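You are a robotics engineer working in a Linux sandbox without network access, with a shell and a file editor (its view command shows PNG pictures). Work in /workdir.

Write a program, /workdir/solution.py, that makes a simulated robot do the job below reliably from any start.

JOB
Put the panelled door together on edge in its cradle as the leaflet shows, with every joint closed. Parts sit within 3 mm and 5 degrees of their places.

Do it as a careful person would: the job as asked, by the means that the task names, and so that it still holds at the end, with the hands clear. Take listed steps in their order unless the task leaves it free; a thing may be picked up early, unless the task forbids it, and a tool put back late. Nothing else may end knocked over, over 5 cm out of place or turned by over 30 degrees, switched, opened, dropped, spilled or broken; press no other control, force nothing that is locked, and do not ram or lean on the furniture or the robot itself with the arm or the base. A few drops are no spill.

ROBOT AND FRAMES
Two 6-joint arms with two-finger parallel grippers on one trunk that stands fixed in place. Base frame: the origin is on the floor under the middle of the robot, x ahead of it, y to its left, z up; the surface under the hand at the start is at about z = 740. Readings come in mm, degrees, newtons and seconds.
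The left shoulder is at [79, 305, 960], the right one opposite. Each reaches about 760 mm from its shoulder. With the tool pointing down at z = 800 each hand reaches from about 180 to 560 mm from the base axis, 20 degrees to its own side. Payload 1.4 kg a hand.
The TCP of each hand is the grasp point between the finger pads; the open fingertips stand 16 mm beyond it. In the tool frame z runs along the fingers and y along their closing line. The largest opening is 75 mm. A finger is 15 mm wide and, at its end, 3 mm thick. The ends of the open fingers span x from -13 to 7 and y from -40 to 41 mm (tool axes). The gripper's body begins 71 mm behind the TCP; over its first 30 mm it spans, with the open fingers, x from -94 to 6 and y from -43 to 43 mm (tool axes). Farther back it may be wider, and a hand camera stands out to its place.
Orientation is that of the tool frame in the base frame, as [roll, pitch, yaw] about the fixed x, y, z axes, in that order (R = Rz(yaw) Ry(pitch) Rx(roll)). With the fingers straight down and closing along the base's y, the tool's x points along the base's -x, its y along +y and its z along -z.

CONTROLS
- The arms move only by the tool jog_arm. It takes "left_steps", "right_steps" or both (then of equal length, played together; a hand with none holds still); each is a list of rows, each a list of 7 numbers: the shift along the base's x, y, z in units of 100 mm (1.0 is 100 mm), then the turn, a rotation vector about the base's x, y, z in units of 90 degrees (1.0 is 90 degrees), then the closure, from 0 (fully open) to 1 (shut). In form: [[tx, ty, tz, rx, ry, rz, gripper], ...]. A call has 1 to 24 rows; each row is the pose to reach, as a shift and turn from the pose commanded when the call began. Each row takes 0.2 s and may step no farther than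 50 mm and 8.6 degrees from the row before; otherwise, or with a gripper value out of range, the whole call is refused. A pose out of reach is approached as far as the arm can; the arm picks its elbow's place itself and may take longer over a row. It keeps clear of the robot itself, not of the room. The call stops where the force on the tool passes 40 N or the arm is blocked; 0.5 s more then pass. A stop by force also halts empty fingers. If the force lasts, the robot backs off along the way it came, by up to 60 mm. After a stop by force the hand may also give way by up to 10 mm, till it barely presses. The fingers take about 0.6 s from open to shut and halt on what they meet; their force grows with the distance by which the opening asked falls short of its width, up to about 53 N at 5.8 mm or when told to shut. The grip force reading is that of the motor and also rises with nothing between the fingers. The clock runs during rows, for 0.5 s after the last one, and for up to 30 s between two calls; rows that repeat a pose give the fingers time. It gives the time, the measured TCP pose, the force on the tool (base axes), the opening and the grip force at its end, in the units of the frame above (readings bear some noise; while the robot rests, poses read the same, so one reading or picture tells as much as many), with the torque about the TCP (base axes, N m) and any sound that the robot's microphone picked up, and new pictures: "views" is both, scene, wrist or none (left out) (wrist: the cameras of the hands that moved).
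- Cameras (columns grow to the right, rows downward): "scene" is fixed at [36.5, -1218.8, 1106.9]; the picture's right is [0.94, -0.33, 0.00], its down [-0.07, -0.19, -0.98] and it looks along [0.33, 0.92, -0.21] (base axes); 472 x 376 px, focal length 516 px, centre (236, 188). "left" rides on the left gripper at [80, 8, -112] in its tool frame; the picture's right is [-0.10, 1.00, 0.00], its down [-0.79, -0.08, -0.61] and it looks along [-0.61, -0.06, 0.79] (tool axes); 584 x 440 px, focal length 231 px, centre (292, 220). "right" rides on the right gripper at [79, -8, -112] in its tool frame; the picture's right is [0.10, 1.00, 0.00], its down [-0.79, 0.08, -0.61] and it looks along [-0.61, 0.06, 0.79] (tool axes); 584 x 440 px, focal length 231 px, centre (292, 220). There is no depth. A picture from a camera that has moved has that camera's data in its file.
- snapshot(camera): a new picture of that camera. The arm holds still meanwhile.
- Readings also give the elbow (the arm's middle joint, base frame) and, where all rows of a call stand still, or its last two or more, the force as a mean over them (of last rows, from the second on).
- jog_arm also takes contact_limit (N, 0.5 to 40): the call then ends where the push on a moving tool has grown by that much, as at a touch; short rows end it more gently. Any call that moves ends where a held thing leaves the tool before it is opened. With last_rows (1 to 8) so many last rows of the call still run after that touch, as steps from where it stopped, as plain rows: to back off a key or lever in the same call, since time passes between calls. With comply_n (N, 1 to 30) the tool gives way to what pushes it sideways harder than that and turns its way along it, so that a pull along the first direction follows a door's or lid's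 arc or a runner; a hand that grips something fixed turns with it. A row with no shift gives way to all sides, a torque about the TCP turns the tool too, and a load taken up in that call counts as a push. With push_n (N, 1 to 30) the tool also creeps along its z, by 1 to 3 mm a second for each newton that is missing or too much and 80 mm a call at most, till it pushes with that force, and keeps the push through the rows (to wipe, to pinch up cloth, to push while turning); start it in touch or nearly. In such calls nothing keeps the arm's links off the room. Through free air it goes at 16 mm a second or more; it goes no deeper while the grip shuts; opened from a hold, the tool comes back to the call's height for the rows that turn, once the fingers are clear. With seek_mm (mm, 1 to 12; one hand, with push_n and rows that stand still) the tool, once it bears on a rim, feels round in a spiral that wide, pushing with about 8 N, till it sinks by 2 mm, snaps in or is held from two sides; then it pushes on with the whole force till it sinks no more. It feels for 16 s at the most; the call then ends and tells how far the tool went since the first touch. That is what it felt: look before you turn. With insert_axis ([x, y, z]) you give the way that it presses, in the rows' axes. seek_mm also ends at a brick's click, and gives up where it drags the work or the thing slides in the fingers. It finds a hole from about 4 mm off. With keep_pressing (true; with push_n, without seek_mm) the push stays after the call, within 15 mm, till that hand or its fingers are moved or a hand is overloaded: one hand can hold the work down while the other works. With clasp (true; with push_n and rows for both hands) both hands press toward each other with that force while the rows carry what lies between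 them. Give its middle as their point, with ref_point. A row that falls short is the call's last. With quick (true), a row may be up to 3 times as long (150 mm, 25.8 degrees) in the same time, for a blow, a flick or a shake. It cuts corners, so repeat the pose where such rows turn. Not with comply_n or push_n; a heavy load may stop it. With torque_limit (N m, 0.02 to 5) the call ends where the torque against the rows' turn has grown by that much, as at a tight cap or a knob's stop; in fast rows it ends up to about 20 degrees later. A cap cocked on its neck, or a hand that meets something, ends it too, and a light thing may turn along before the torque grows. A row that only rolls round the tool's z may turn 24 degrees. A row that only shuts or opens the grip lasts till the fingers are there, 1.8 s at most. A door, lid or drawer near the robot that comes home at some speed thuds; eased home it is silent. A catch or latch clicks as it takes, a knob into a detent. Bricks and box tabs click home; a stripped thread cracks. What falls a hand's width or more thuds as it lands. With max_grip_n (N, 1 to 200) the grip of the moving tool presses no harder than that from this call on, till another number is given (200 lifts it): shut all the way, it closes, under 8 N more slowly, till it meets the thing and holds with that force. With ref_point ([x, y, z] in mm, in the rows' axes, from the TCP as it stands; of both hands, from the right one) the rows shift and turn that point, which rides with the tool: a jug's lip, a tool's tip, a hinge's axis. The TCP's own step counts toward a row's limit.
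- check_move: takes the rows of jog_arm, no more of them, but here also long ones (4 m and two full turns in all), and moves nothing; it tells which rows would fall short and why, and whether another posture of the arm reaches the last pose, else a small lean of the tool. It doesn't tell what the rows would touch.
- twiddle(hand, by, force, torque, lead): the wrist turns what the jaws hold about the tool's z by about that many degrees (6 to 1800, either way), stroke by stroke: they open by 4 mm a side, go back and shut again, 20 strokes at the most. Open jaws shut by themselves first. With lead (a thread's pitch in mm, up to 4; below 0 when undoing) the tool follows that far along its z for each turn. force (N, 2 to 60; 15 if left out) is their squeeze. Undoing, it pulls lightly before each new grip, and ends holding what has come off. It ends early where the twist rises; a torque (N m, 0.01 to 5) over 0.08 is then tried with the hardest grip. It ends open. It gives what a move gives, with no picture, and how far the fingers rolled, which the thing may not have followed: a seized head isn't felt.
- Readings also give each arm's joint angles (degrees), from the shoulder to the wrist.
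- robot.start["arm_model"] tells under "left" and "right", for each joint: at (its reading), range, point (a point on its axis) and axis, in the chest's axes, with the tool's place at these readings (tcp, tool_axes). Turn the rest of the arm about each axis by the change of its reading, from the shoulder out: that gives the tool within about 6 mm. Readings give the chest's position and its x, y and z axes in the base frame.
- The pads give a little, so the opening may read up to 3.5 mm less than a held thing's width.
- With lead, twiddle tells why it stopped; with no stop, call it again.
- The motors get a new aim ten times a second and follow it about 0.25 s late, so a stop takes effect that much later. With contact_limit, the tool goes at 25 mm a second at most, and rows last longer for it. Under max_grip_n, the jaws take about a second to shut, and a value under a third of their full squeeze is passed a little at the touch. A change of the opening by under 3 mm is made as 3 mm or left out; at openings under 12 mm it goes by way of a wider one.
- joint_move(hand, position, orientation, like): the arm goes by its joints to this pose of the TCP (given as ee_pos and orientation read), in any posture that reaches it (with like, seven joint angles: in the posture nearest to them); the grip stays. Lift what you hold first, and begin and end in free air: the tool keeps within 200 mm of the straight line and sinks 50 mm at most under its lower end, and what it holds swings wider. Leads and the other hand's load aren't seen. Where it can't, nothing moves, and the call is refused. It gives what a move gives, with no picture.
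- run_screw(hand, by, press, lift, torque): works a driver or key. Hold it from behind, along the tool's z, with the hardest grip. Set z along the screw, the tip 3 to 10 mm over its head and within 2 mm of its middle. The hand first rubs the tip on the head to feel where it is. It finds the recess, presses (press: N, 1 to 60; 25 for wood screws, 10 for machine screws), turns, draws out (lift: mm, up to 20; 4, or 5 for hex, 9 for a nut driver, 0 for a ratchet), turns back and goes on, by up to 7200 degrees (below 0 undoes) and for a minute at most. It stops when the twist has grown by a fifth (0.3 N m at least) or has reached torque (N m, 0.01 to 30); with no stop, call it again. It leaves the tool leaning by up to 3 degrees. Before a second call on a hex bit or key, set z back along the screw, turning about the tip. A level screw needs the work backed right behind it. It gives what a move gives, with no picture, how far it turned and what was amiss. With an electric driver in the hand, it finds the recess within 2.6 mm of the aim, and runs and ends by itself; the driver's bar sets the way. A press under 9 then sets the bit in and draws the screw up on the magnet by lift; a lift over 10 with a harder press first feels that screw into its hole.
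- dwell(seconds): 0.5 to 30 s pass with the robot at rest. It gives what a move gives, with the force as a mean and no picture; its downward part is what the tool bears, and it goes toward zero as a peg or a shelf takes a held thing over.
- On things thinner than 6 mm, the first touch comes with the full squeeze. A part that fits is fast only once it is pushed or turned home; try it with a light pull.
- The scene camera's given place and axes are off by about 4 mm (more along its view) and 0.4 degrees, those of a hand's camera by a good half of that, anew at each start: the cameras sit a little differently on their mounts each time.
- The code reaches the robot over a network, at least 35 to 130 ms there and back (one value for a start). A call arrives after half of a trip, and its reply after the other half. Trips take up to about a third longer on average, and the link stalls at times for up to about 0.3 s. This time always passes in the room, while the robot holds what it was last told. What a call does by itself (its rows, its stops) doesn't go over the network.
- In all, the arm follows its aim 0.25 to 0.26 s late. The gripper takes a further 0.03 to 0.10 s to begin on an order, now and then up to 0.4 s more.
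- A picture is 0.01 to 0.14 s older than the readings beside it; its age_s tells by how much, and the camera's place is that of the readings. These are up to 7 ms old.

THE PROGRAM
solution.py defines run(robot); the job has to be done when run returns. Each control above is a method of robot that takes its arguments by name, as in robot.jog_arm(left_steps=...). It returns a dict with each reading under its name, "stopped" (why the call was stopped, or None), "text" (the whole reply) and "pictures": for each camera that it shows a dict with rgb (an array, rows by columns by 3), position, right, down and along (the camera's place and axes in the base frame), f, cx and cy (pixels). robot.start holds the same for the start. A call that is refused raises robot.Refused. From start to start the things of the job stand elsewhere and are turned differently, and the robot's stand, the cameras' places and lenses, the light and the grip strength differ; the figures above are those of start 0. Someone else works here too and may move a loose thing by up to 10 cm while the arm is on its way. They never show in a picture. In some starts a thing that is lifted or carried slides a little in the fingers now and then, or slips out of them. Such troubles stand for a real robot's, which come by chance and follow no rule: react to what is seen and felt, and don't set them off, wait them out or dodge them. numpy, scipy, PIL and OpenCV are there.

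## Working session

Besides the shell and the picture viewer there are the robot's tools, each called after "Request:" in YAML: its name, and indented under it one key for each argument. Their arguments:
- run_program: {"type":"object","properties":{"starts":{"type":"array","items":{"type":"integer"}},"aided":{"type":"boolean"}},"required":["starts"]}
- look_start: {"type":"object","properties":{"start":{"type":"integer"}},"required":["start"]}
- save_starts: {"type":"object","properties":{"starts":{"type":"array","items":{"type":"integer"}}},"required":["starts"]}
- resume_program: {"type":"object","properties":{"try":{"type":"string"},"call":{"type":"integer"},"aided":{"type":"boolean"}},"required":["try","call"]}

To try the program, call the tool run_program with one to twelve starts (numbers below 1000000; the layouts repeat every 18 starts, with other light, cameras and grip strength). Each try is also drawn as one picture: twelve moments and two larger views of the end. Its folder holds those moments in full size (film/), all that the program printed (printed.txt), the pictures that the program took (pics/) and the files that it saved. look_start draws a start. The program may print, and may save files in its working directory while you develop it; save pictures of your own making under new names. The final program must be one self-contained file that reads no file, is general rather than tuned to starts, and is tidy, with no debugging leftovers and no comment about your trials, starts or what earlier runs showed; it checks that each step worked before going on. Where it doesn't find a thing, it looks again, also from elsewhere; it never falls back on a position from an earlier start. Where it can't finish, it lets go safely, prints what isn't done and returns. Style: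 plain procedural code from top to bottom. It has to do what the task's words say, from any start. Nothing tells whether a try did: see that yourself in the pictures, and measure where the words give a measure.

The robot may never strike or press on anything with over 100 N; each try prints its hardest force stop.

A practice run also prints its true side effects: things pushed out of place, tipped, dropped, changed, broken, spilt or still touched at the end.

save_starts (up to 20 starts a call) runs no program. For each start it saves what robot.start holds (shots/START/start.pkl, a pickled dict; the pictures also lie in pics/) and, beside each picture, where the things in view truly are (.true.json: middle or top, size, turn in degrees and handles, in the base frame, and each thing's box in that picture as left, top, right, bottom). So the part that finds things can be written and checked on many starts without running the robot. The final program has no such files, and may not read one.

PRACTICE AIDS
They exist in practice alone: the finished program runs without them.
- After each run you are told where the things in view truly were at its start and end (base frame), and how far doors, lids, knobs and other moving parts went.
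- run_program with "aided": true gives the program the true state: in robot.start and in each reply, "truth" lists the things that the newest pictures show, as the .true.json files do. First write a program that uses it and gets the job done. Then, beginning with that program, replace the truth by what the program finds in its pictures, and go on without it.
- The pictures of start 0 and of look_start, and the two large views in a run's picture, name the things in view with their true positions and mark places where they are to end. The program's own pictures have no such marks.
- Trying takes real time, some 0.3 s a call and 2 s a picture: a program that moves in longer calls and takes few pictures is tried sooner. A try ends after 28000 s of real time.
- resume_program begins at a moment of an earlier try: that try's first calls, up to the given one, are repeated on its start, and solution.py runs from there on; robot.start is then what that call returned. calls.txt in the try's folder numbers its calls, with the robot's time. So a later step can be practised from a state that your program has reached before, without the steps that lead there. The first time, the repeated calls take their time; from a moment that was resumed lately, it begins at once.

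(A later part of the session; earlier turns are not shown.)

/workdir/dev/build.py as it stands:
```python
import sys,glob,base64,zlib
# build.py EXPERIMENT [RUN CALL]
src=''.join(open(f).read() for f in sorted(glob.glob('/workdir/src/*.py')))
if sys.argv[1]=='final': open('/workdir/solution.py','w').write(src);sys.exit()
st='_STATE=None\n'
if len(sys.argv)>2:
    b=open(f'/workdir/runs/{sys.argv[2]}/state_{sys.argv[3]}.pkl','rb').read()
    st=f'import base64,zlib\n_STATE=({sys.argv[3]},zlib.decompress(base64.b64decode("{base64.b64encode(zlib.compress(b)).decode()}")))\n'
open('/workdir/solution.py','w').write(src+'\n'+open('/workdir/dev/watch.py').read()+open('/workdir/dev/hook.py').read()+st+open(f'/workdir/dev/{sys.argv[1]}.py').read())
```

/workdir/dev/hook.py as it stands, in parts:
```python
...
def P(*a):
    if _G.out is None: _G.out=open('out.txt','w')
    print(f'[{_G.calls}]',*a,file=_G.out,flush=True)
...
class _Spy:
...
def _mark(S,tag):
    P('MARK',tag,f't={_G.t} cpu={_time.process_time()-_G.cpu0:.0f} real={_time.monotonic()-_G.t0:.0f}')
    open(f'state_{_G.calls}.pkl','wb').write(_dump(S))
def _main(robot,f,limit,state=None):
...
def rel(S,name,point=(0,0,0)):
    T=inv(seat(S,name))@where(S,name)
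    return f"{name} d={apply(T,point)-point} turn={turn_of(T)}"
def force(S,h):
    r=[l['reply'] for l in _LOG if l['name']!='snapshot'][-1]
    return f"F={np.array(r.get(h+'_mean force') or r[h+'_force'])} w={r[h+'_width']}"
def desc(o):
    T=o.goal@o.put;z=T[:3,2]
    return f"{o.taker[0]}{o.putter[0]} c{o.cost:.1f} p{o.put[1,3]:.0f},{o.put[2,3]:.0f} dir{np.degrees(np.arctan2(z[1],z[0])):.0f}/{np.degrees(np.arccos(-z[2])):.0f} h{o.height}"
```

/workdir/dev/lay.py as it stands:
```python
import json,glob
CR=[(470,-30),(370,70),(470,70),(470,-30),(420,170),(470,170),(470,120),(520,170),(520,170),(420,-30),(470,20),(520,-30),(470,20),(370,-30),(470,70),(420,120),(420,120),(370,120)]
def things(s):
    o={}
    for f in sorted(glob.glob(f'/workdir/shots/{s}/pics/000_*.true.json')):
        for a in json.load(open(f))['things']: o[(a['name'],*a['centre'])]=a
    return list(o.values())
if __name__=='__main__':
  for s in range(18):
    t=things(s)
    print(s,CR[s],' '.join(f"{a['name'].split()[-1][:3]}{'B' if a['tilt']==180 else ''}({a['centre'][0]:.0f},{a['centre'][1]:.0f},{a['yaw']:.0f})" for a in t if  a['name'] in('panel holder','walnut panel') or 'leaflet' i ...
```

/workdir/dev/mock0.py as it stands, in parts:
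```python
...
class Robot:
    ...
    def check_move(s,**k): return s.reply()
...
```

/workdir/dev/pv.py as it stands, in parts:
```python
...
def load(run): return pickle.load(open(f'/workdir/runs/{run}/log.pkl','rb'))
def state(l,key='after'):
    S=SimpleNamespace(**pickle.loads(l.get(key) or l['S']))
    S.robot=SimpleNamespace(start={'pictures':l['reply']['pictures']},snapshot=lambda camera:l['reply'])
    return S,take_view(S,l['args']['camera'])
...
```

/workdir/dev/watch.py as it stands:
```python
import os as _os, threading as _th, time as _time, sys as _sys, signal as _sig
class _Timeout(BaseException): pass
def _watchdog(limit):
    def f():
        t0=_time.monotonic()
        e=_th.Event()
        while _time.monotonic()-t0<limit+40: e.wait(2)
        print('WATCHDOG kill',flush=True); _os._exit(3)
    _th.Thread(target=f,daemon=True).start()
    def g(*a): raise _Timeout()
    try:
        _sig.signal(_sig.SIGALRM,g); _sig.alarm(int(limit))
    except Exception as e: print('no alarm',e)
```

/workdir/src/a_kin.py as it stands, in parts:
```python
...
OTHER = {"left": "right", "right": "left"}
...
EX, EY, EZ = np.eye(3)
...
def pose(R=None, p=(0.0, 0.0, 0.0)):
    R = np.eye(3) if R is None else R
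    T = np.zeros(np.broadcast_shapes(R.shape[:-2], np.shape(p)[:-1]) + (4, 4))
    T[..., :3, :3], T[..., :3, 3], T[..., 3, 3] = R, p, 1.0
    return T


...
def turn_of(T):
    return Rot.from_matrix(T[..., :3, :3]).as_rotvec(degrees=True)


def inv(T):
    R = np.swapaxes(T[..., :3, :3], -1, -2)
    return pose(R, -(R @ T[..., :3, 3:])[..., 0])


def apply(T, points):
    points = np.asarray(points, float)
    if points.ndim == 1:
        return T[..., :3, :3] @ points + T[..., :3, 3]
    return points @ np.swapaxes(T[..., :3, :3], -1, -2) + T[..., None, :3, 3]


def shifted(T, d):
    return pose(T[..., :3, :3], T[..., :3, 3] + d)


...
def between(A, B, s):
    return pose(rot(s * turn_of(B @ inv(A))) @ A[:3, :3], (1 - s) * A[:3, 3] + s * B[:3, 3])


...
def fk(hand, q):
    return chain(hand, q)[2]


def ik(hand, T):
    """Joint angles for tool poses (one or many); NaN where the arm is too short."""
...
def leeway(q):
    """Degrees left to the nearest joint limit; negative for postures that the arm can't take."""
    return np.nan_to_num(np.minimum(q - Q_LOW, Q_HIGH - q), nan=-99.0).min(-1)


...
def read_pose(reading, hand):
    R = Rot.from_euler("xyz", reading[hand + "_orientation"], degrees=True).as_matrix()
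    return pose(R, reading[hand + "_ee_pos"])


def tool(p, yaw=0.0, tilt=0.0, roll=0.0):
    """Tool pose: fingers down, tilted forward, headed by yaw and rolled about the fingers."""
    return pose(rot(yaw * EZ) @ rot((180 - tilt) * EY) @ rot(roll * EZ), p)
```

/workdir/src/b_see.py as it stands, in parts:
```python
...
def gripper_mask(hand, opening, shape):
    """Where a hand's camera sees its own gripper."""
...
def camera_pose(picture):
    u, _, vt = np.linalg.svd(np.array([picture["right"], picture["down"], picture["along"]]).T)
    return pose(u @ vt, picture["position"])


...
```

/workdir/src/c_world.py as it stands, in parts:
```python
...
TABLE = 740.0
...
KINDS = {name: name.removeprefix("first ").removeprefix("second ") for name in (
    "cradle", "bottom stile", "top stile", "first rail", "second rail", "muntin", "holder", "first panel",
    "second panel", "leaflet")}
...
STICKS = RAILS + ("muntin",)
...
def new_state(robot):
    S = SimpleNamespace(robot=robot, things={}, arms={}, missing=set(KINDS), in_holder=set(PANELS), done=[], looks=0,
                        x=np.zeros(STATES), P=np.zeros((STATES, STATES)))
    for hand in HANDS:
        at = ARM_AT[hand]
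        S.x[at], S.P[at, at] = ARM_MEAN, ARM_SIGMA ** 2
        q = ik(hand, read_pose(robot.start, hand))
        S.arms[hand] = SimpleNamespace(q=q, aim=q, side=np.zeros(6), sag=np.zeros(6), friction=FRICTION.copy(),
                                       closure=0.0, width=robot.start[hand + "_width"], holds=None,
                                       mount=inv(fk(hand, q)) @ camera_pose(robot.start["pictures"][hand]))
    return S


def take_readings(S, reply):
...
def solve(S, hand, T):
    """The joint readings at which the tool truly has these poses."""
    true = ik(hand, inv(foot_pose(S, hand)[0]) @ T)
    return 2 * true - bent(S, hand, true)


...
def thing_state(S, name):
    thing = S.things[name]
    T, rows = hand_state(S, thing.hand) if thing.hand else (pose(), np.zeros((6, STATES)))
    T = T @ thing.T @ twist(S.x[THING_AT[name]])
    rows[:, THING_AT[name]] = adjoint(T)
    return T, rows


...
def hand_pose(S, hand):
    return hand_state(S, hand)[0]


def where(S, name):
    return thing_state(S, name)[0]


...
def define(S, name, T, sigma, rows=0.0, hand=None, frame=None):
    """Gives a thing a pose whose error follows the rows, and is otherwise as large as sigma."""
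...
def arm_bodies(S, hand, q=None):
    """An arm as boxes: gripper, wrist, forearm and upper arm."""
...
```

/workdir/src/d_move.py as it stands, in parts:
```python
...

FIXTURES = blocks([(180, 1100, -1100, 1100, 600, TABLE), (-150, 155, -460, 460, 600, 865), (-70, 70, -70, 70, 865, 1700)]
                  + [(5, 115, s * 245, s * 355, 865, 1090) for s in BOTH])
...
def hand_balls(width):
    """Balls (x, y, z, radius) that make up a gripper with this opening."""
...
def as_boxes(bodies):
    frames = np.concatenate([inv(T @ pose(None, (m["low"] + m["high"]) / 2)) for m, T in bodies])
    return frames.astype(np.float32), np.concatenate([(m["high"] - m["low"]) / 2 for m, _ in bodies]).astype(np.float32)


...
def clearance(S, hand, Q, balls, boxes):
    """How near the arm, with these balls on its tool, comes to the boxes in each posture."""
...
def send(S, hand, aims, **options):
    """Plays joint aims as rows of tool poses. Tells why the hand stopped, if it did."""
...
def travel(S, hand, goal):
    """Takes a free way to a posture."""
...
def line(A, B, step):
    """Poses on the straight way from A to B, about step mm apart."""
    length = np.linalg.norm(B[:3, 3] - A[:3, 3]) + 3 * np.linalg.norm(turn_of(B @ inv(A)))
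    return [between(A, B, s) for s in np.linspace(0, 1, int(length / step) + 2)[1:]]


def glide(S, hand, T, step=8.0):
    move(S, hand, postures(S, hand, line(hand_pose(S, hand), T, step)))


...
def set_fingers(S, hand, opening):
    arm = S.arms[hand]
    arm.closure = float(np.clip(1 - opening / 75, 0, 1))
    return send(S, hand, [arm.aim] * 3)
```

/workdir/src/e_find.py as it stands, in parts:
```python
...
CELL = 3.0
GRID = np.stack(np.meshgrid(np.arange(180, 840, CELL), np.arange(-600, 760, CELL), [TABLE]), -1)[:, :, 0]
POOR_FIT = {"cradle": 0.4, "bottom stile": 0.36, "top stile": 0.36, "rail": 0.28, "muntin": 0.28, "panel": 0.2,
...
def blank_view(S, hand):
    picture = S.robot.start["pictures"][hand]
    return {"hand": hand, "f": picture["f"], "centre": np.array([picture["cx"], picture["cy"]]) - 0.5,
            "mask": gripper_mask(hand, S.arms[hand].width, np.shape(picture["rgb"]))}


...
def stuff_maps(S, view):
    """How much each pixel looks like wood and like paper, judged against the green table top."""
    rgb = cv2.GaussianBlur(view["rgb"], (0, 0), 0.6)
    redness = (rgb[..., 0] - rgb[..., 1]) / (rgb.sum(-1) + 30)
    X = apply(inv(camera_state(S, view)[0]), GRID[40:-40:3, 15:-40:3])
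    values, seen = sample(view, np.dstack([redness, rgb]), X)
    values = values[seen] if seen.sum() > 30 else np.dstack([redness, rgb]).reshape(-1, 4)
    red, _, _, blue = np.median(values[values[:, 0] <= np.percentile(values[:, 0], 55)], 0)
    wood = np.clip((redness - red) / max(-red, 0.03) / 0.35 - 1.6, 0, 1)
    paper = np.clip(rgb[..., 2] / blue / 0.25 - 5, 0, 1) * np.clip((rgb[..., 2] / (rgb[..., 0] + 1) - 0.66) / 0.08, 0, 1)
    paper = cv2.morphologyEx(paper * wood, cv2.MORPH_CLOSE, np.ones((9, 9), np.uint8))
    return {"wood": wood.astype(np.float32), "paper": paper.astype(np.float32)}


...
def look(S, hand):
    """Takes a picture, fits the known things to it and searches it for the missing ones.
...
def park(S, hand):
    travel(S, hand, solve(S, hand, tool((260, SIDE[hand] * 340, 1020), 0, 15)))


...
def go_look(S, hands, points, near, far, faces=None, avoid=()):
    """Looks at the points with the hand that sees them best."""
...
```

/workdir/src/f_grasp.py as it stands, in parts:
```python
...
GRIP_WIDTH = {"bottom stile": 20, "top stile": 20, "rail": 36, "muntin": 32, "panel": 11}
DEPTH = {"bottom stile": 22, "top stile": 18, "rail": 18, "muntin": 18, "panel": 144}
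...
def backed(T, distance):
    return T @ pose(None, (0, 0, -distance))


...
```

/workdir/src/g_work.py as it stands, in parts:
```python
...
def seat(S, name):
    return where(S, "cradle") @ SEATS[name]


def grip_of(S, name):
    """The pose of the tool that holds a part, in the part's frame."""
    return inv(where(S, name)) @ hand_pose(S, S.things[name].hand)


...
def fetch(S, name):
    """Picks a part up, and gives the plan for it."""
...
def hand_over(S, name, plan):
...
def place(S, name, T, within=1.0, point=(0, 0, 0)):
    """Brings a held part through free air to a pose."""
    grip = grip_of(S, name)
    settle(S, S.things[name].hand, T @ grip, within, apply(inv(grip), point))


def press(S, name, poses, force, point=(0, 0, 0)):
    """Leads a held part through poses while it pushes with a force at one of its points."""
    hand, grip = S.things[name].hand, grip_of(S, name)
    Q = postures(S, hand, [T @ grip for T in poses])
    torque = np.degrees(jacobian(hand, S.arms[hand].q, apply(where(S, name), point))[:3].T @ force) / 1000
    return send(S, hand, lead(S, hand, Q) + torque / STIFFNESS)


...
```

View /workdir/dev/s.png

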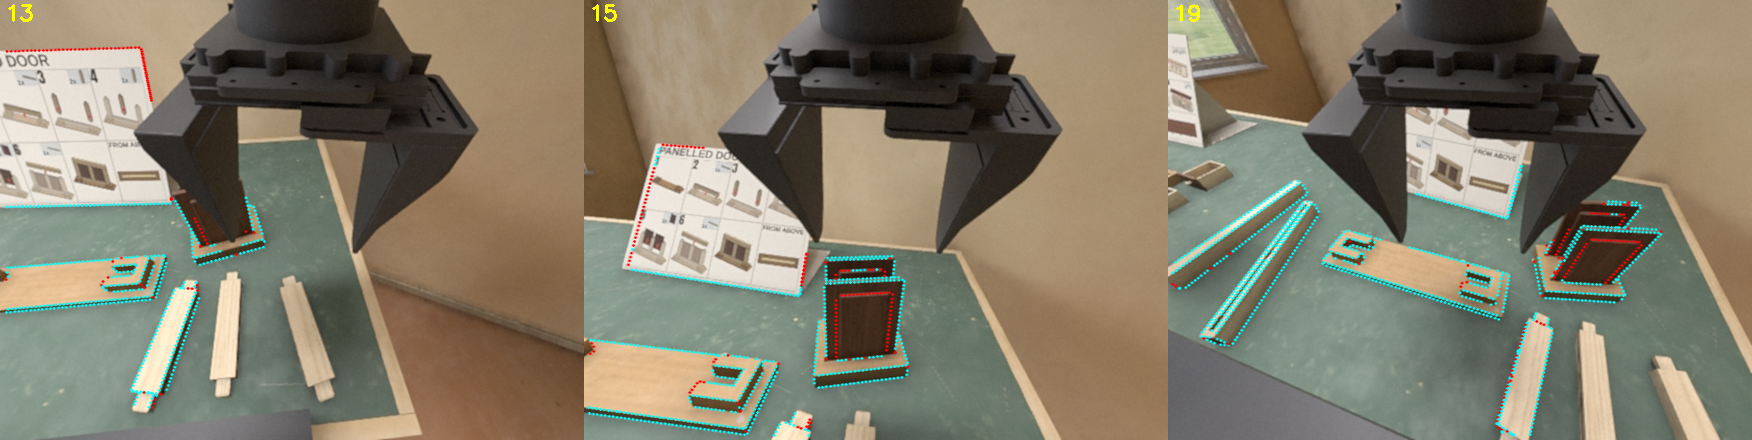

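```bash
cd /workdir; grep -ho '{"name": "leaflet"[^}]*}' shots/*/pics/*.true.json | sort -u | head -3
python3 - <<'E'
p='src/e_find.py';s=open(p).read()
s=s.replace("np.arange(180, 840, CELL)","np.arange(120, 840, CELL)").replace("GRID[40:-40:3, 15:-40:3]","GRID[40:-40:3, 35:-40:3]")
open(p,'w').write(s)
p='src/d_move.py';s=open(p).read()
s=s.replace("(180, 1100, -1100, 1100, 600, TABLE)","(100, 1100, -1100, 1100, 600, TABLE)")
open(p,'w').write(s)
E
cat >> src/g_work.py <<'E'


def slide(S, name, T, force=(0, 0, 0), steps=4):
    return press(S, name, [between(where(S, name), T, min(k / steps, 1)) for k in range(1, steps + 3)], np.array(force, float))


def let_go(S, name):
    """Eases the push on a part, opens the fingers and draws the hand away."""
    hand, kind = S.things[name].hand, KINDS[name]
    arm = S.arms[hand]
    send(S, hand, [arm.q + arm.sag] * 2)
    T, rows = thing_state(S, name)
    define(S, name, T, 0.3, rows)
    arm.holds = None
    set_fingers(S, hand, GRIP_WIDTH[kind] + 14)
    T = hand_pose(S, hand)
    glide(S, hand, backed(T, 45) if name in STICKS else shifted(backed(T, 15), 30 * EZ))
E
cat > dev/ex7.py <<'E'
def hover(S,name,plan,pts):
    h=plan.putter;kind=KINDS[name]
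    travel(S,h,solve(S,h,shifted(seat(S,name),(DEPTH[kind]+22)*EZ)@grip_of(S,name)));look(S,h);P(rel(S,name))
    av=[b for up in (plan.height,DEPTH[kind]) for b in arm_bodies(S,h,solve(S,h,shifted(seat(S,name),up*EZ)@grip_of(S,name)))]
    go_look(S,[OTHER[h]],apply(seat(S,name),pts),140,300,None,av);P(rel(S,name))
def stick(S,name):
    plan=fetch(S,name);P(desc(plan),force(S,plan.taker),grip_of(S,name)[:3,3]);h=plan.putter
    S.plan=plan;_mark(S,'fetched')
    if plan.taker!=h: hand_over(S,name,plan);_mark(S,'handed')
    hover(S,name,plan,[(x,y,z) for x in(-10,10) for y in(-18,18) for z in(-69,-30)]);_mark(S,'hover')
    c=np.array([0,0,-87.])
    def show(t): 
        P(t,rel(S,name,c),force(S,h));look(S,h);look(S,OTHER[h]);P('   ',rel(S,name,c))
    at=lambda dz:shifted(seat(S,name),dz*EZ)
    place(S,name,at(25),1,c);show('hover')
    place(S,name,at(21),.7,c);show('hover')
    slide(S,name,at(13),(0,0,-2));show('in')
    slide(S,name,at(-1),(0,0,-5));show('down')
    slide(S,name,at(-1),(0,0,-15));show('hard')
    let_go(S,name);S.done.append(name);look(S,h);look(S,OTHER[h]);P('free',rel(S,name,c));_mark(S,'done '+name)
def _ex(S):
    _G.verbose=0
    let_go(S,'bottom stile');S.done.append('bottom stile');look(S,'left');P(rel(S,'bottom stile'))
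    for n in STICKS: stick(S,n)
def run(robot): _main(robot,_ex,500,_STATE)
E
python3 dev/build.py ex7 010_start35 73; tail -3 runs/010_start35/calls.txt
```

```text
{"name": "leaflet", "centre": [667.0, 31.0, 873.0], "size": [420.0, 193.0, 265.0], "yaw": -94.0, "tilt": 0, "foot_top_z": [740.0, 1005.0], "box": [0, 78, 175, 268]}
{"name": "leaflet", "centre": [667.0, 31.0, 873.0], "size": [420.0, 193.0, 265.0], "yaw": -94.0, "tilt": 0, "foot_top_z": [740.0, 1005.0], "box": [219, 251, 466, 430]}
{"name": "leaflet", "centre": [667.0, 31.0, 873.0], "size": [420.0, 193.0, 265.0], "yaw": -94.0, "tilt": 0, "foot_top_z": [740.0, 1005.0], "box": [308, 258, 529, 435]}
71 101.0 s jog_arm
72 101.2 s snapshot
73 101.3 s snapshot
```

Request:
resume_program:
  try: "010_start35"
  call: 73

```text
start 35: the program crashed; ended at 101 s after 0 calls; force stops 0; side effects: door stile a is still touched; picture: runs/011_start35/film.png
truly, at the start (base frame, mm): ash stile middle [325.0, 594.0, 758.0], turned -154.0 degrees; ash stile middle [334.0, 349.0, 758.0], turned 21.0 degrees; ash rail middle [344.0, -100.0, 750.0], turned -99.0 degrees; ash rail middle [367.0, -304.0, 750.0], turned -125.0 degrees; ash muntin middle [389.0, -184.0, 750.0], turned -78.0 degrees; walnut panel middle [532.0, -141.0, 823.0], turned -88.0 degrees; walnut panel middle [584.0, -139.0, 823.0], turned -88.0 degrees; leaflet middle [680.0, 229.0, 873.0], turned -96.0 degrees
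truly, at the end (base frame, mm): ash stile middle [370.0, 120.0, 770.0], turned 90.0 degrees; ash stile middle [334.0, 349.0, 758.0], turned 21.0 degrees; ash rail middle [344.0, -100.0, 750.0], turned -99.0 degrees; ash rail middle [367.0, -304.0, 750.0], turned -125.0 degrees; ash muntin middle [389.0, -184.0, 750.0], turned -78.0 degrees; walnut panel middle [532.0, -141.0, 823.0], turned -88.0 degrees; walnut panel middle [584.0, -139.0, 823.0], turned -88.0 degrees; panel holder middle [558.0, -140.0, 752.0], turned -88.0 degrees; leaflet middle [680.0, 229.0, 873.0], turned -96.0 degrees
Traceback (most recent call last):
  File "solution.py", line 1388, in run
    def run(robot): _main(robot,_ex,500,_STATE)
                    ~~~~~^^^^^^^^^^^^^^^^^^^^^^
  File "solution.py", line 1334, in _main
    spy=_Spy(robot);S=new_state(spy);_G.S=S
                      ~~~~~~~~~^^^^^
  File "solution.py", line 389, in new_state
    mount=inv(fk(hand, q)) @ camera_pose(robot.start["pictures"][hand]))
                                         ~~~~~~~~~~~~~~~~~~~~~~~^^^^^^
KeyError: 'left'
```

```bash
cd /workdir; python3 - <<'E'
p='src/e_find.py';s=open(p).read()
s=s.replace('''    picture = S.robot.start["pictures"][hand]
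    return {"hand": hand, "f": picture["f"], "centre": np.array([picture["cx"], picture["cy"]]) - 0.5,
            "mask": gripper_mask(hand, S.arms[hand].width, np.shape(picture["rgb"]))}
''','''    arm = S.arms[hand]
    return {**arm.lens, "hand": hand, "mask": gripper_mask(hand, arm.width, arm.lens["shape"])}
''')
open(p,'w').write(s)
p='src/c_world.py';s=open(p).read()
s=s.replace('''        q = ik(hand, read_pose(robot.start, hand))
''','''        q, picture = ik(hand, read_pose(robot.start, hand)), robot.start["pictures"][hand]
        lens = {"f": picture["f"], "centre": np.array([picture["cx"], picture["cy"]]) - 0.5, "shape": np.shape(picture["rgb"])}
''').replace('''camera_pose(robot.start["pictures"][hand]))''','''camera_pose(picture), lens=lens)''')
open(p,'w').write(s)
p='dev/hook.py';s=open(p).read()
s=s.replace('''spy=_Spy(robot);S=new_state(spy);_G.S=S
    if state is not None:
        _G.calls=state[0];vars(S).update(_pickle.loads(state[1]));take_readings(S,robot.start)''','''spy=_Spy(robot)
    if state is not None: _G.calls=state[0];S=SimpleNamespace(robot=spy,**_pickle.loads(state[1]))
    else: S=new_state(spy)
    _G.S=S''')
open(p,'w').write(s)
import pickle,numpy as np
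st=pickle.load(open('runs/010_start35/state_73.pkl','rb'));L=pickle.load(open('runs/010_start35/log.pkl','rb'))
for l in L:
    for h,p in l['reply']['pictures'].items(): st['arms'][h].lens={"f": p["f"], "centre": np.array([p["cx"], p["cy"]]) - 0.5, "shape": np.shape(p["rgb"])}
pickle.dump(st,open('runs/010_start35/state_73.pkl','wb'))
E
python3 dev/build.py ex7 010_start35 73
```

```text
(no output)
```

Request:
resume_program:
  try: "010_start35"
  call: 73

```text
start 35: the program ran to its end; ended at 137 s after 21 calls; force stops 0; side effects: door rail a is still touched; picture: runs/012_start35/film.png
truly, at the start (base frame, mm): ash stile middle [325.0, 594.0, 758.0], turned -154.0 degrees; ash stile middle [334.0, 349.0, 758.0], turned 21.0 degrees; ash rail middle [344.0, -100.0, 750.0], turned -99.0 degrees; ash rail middle [367.0, -304.0, 750.0], turned -125.0 degrees; ash muntin middle [389.0, -184.0, 750.0], turned -78.0 degrees; walnut panel middle [532.0, -141.0, 823.0], turned -88.0 degrees; walnut panel middle [584.0, -139.0, 823.0], turned -88.0 degrees; leaflet middle [680.0, 229.0, 873.0], turned -96.0 degrees
truly, at the end (base frame, mm): ash stile middle [370.0, 120.0, 770.0], turned 90.0 degrees; ash stile middle [334.0, 349.0, 758.0], turned 21.0 degrees; ash rail middle [400.0, 208.0, 897.0], turned -90.0 degrees; ash rail middle [367.0, -304.0, 750.0], turned -125.0 degrees; ash muntin middle [389.0, -184.0, 750.0], turned -78.0 degrees; walnut panel middle [532.0, -141.0, 823.0], turned -88.0 degrees; walnut panel middle [584.0, -139.0, 823.0], turned -88.0 degrees; leaflet middle [680.0, 229.0, 873.0], turned -96.0 degrees; panel holder middle [558.0, -140.0, 752.0], turned -88.0 degrees
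EXC Trouble('the right hand is out of reach')
```

```bash
cd /workdir; cut -c1-170 runs/012_start35/out.txt | grep -v '^ '; python3 - <<'E'
import pickle
L=pickle.load(open('runs/012_start35/log.pkl','rb'))
r=L[-1]['reply'];print([l for l in r['text'].split('\n') if l.startswith('right')])
E
```

```text
[77] look left cradle:117/0.83 botile:219/0.70 lealet:62/0.75 holder:35/0.50 firnel:78/0.45 secnel:103/0.47 
[77] bottom stile d=[0.09 2.36 0.49] turn=[0.01 0.18 0.06]
[81] look right cradle:206/0.61 botile:164/0.69 lealet:53/0.34 firail:103/0.92 secail:124/0.71 muntin:98/0.55 
[87] look right cradle:199/0.80 botile:144/0.68 firail:96/0.99 secail:105/0.70 muntin:92/0.59 LOST leaflet
[92] look right cradle:205/0.79 botile:154/0.68 lealet:46/0.31 firail:58/0.96 secail:114/0.70 muntin:108/0.55 
[92] rr c0.2 p0,-17 dir0/70 h0 F=[-0.41 -0.54 -3.34] w=35.6 [-12.03  -0.46 -16.76]
[92] MARK fetched t=129.8 cpu=1 real=10
[94] Traceback (most recent call last):
<run_path>.Trouble: the right hand is out of reach

[94] MARK end t=136.7 cpu=1 real=14
['right_ee_pos: [389.5, 206.4, 883.5]', 'right_orientation: [-169.2, 63.8, -168.2]', 'right_force: [-2.4, -10.6, -1.0]', 'right_torque: [-0.1, 0.12, 0.06]', 'right_width: 35.6', 'right_finger_force: 55.2', 'right_joint angles: [68.8, 62.1, 0.0, 48.2, 32.9, 147.2, 43.1]', 'right_elbow: [152.1, -64.1, 1082.9]', 'right hand out of reach, approached as far as the arm can: row 11 (row 11: the arm would meet the other arm; short by 23.0 mm and 2.0 degrees)', "right joints allow a turn about the tool's z of: [70.0, 0.0]"]
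```

View /workdir/runs/012_start35/film.png

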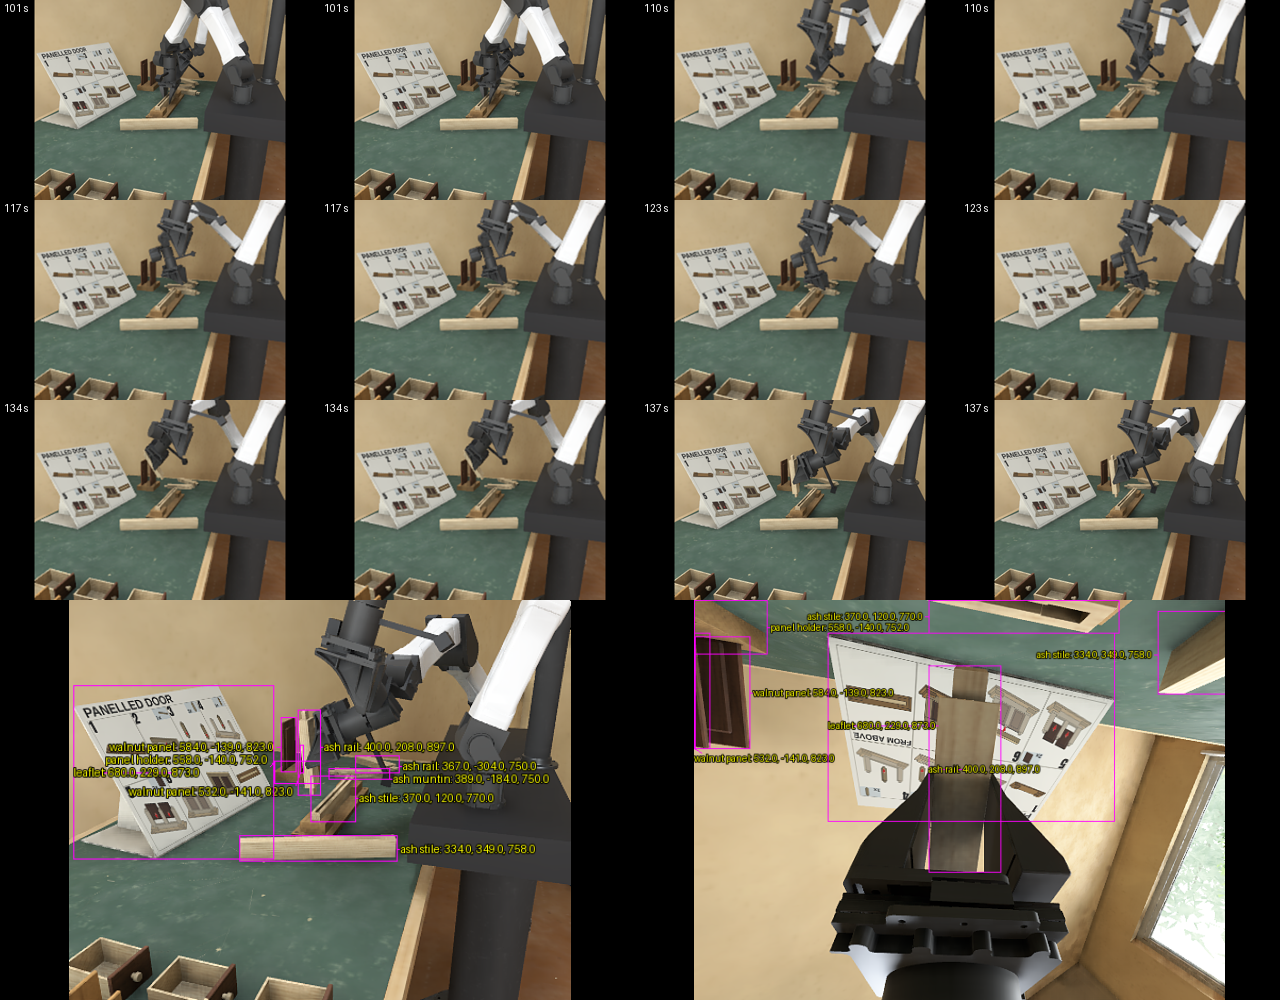

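```bash
cd /workdir; cat > dev/ex8.py <<'E'
def _ex(S):
    _G.verbose=0;rng=np.random.default_rng(0);D=[]
    park(S,'left');park(S,'right')
    for Tl,w in((tool((330,60,1020),-40,60),75),(tool((330,40,1050),-60,85,60),30),(tool((260,300,1020),0,15),75)):
        set_fingers(S,'left',w);set_fingers(S,'right',w)
        travel(S,'left',solve(S,'left',Tl));ql=S.arms['left'].aim;box=as_boxes(arm_bodies(S,'left'));a=S.arms['right']
        n=0
        for _ in range(20000):
            p=apply(Tl,rng.normal(size=3)*(50,50,70)-(20,0,40))
            T=tool(p,rng.uniform(-10,120),rng.uniform(0,110),rng.uniform(-110,110))
            d=rng.normal(size=3)*.5+T[:3,2];d/=np.linalg.norm(d)
            A=shifted(T,-d*170);Q=ik('right',np.array(line(A,T,10)))
            if leeway(Q).min()<6: continue
            c=clearance(S,'right',Q,hand_balls(w),box)
            if c[0]<70 or c[-1]>-5: continue
            R=np.linspace(a.aim,Q[0],9)[1:]
            if clearance(S,'right',R,hand_balls(w),box).min()<70 or clearance(S,'right',np.vstack([R,Q]),hand_balls(w),as_boxes([(FIXTURES,pose())])).min()<50: continue
            B=fk('right',a.aim);Ts=np.array([*fk('right',R),*[between(A,T,s) for s in np.linspace(0,1,17)[1:]]])
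            rows=np.c_[(Ts[:,:3,3]-B[:3,3])/100,turn_of(Ts@inv(B))/90,np.full(len(Ts),a.closure)]
            try: r=S.robot.check_move(right_steps=rows.tolist())
            except S.robot.Refused as e: P(e);continue
            D.append((ql,S.arms['left'].q,w,Ts,r['text']));n+=1
            if n>=70: break
    _pickle.dump(D,open('probe.pkl','wb'))
    for d in D[:6]: P(d[-1])
def run(robot): _main(robot,_ex,400,_STATE)
E
python3 dev/build.py ex8
```

```text
(no output)
```

Request:
run_program:
  starts: [11]

```text
start 11: the program ran to its end; ended at 114 s after 107 calls; force stops 0; side effects: none; picture: runs/013_start11/film.png
truly, at the start (base frame, mm): ash stile middle [391.0, 85.0, 758.0], turned -122.0 degrees; ash stile middle [497.0, 291.0, 758.0], turned -6.0 degrees; ash rail middle [404.0, -217.0, 750.0], turned -122.0 degrees; ash rail middle [473.0, -474.0, 750.0], turned -83.0 degrees; ash muntin middle [436.0, -362.0, 750.0], turned -72.0 degrees; walnut panel middle [606.0, -362.0, 823.0], turned -84.0 degrees; walnut panel middle [658.0, -357.0, 823.0], turned -84.0 degrees; model drawer middle [376.0, 595.0, 760.0], turned -87.0 degrees; model drawer middle [489.0, 595.0, 760.0], turned -90.0 degrees; panel holder middle [632.0, -360.0, 752.0], turned -84.0 degrees; striped model door middle [381.0, 725.0, 793.0], turned -90.0 degrees; striped model door middle [419.0, 725.0, 793.0], turned -90.0 degrees; narrow model backboard middle [461.0, 725.0, 793.0], turned -90.0 degrees; model drawer middle [602.0, 595.0, 760.0], turned -93.0 degrees; narrow model backboard middle [499.0, 725.0, 793.0], turned -90.0 degrees; back holder middle [480.0, 725.0, 753.0], turned -90.0 degrees
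truly, at the end (base frame, mm): ash stile middle [391.0, 85.0, 758.0], turned -122.0 degrees; ash stile middle [497.0, 291.0, 758.0], turned -6.0 degrees; ash rail middle [404.0, -217.0, 750.0], turned -122.0 degrees; ash rail middle [473.0, -474.0, 750.0], turned -83.0 degrees; ash muntin middle [436.0, -362.0, 750.0], turned -72.0 degrees; walnut panel middle [606.0, -362.0, 823.0], turned -84.0 degrees; walnut panel middle [658.0, -357.0, 823.0], turned -84.0 degrees; model drawer middle [376.0, 595.0, 760.0], turned -87.0 degrees
```

```bash
cd /workdir; cut -c1-260 runs/013_start11/out.txt | tail -9; cat > dev/t10.py <<'E'
exec(open('/workdir/dev/base.py').read())
import re
D=pickle.load(open('runs/013_start11/probe.pkl','rb'));print(len(D))
S=SimpleNamespace(**pickle.load(open('runs/013_start11/state_107.pkl','rb')));S.x[:]=0
E=[]
for aim,ql,w,Ts,text in D:
    S.arms['left'].q=ql;S.arms['left'].width=w
    m=re.search(r'\(row (\d+): ([^;]*); short by ([\d.]+)',text)
    Q=ik('right',Ts);c=clearance(S,'right',Q,hand_balls(w),as_boxes(arm_bodies(S,'left')))
    if m:
        k=int(m[1])-1;E.append((w,c[k-1],c[k],float(m[3]),m[2][:30],k))
    else: E.append((w,c[-1],-99,0,'none',24))
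for w in(75,30):
    print(w,np.sort([(e[1]+e[2])/2 for e in E if e[0]==w and e[2]>-99]).round(),set(e[4] for e in E),sum(e[2]==-99 for e in E))
E
python3 dev/t10.py
```

```text
[107] right hand would fall short: row 24 (row 24: the arm would meet the other arm; short by 5.0 mm and 0.0 degrees; no clear posture reaches the last pose from here; it does with the tool turned by [-11.0, 1.0, 10.0] degrees about the base axes)
[107] every row is in reach
[107] every row is in reach
[107] every row is in reach
[107] every row is in reach
[107] every row is in reach
[107] MARK end t=93.4 cpu=84 real=112
95
75 [-21. -21. -16. -12.  -7.  -5.  -2.  -2. 128. 138.] {'the arm would meet the other a', 'the arm is stretched', 'none', 'joint 4 at its end (1 is at th'} 84
30 [38.] {'the arm would meet the other a', 'the arm is stretched', 'none', 'joint 4 at its end (1 is at th'} 84
```

```bash
cd /workdir; ls; wc -l src/*.py dev/*.py
```

```text
dev
old
pics
runs
shots
solution.py
src
start0
   152 src/a_kin.py
   185 src/b_see.py
   199 src/c_world.py
   207 src/d_move.py
   289 src/e_find.py
   147 src/f_grasp.py
   112 src/g_work.py
    27 dev/base.py
     9 dev/build.py
    27 dev/cal1.py
    65 dev/cal2.py
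    25 dev/cal3.py
    51 dev/cal4.py
    62 dev/ex2.py
    27 dev/ex3.py
    40 dev/ex4.py
     5 dev/ex5.py
    28 dev/ex6.py
    25 dev/ex7.py
    26 dev/ex8.py
    57 dev/hook.py
    46 dev/kin0.py
    18 dev/kp.py
    11 dev/lay.py
    30 dev/mock0.py
    33 dev/models0.py
    21 dev/ortho.py
    23 dev/ov.py
    15 dev/pv.py
    25 dev/reach.py
    19 dev/sheet.py
    16 dev/stand.py
    11 dev/t1.py
    14 dev/t10.py
    13 dev/t2.py
    30 dev/t3.py
    24 dev/t4.py
    20 dev/t5.py
     9 dev/t6.py
    27 dev/t7.py
    28 dev/t8.py
    14 dev/t9.py
    13 dev/watch.py
  2225 total
```

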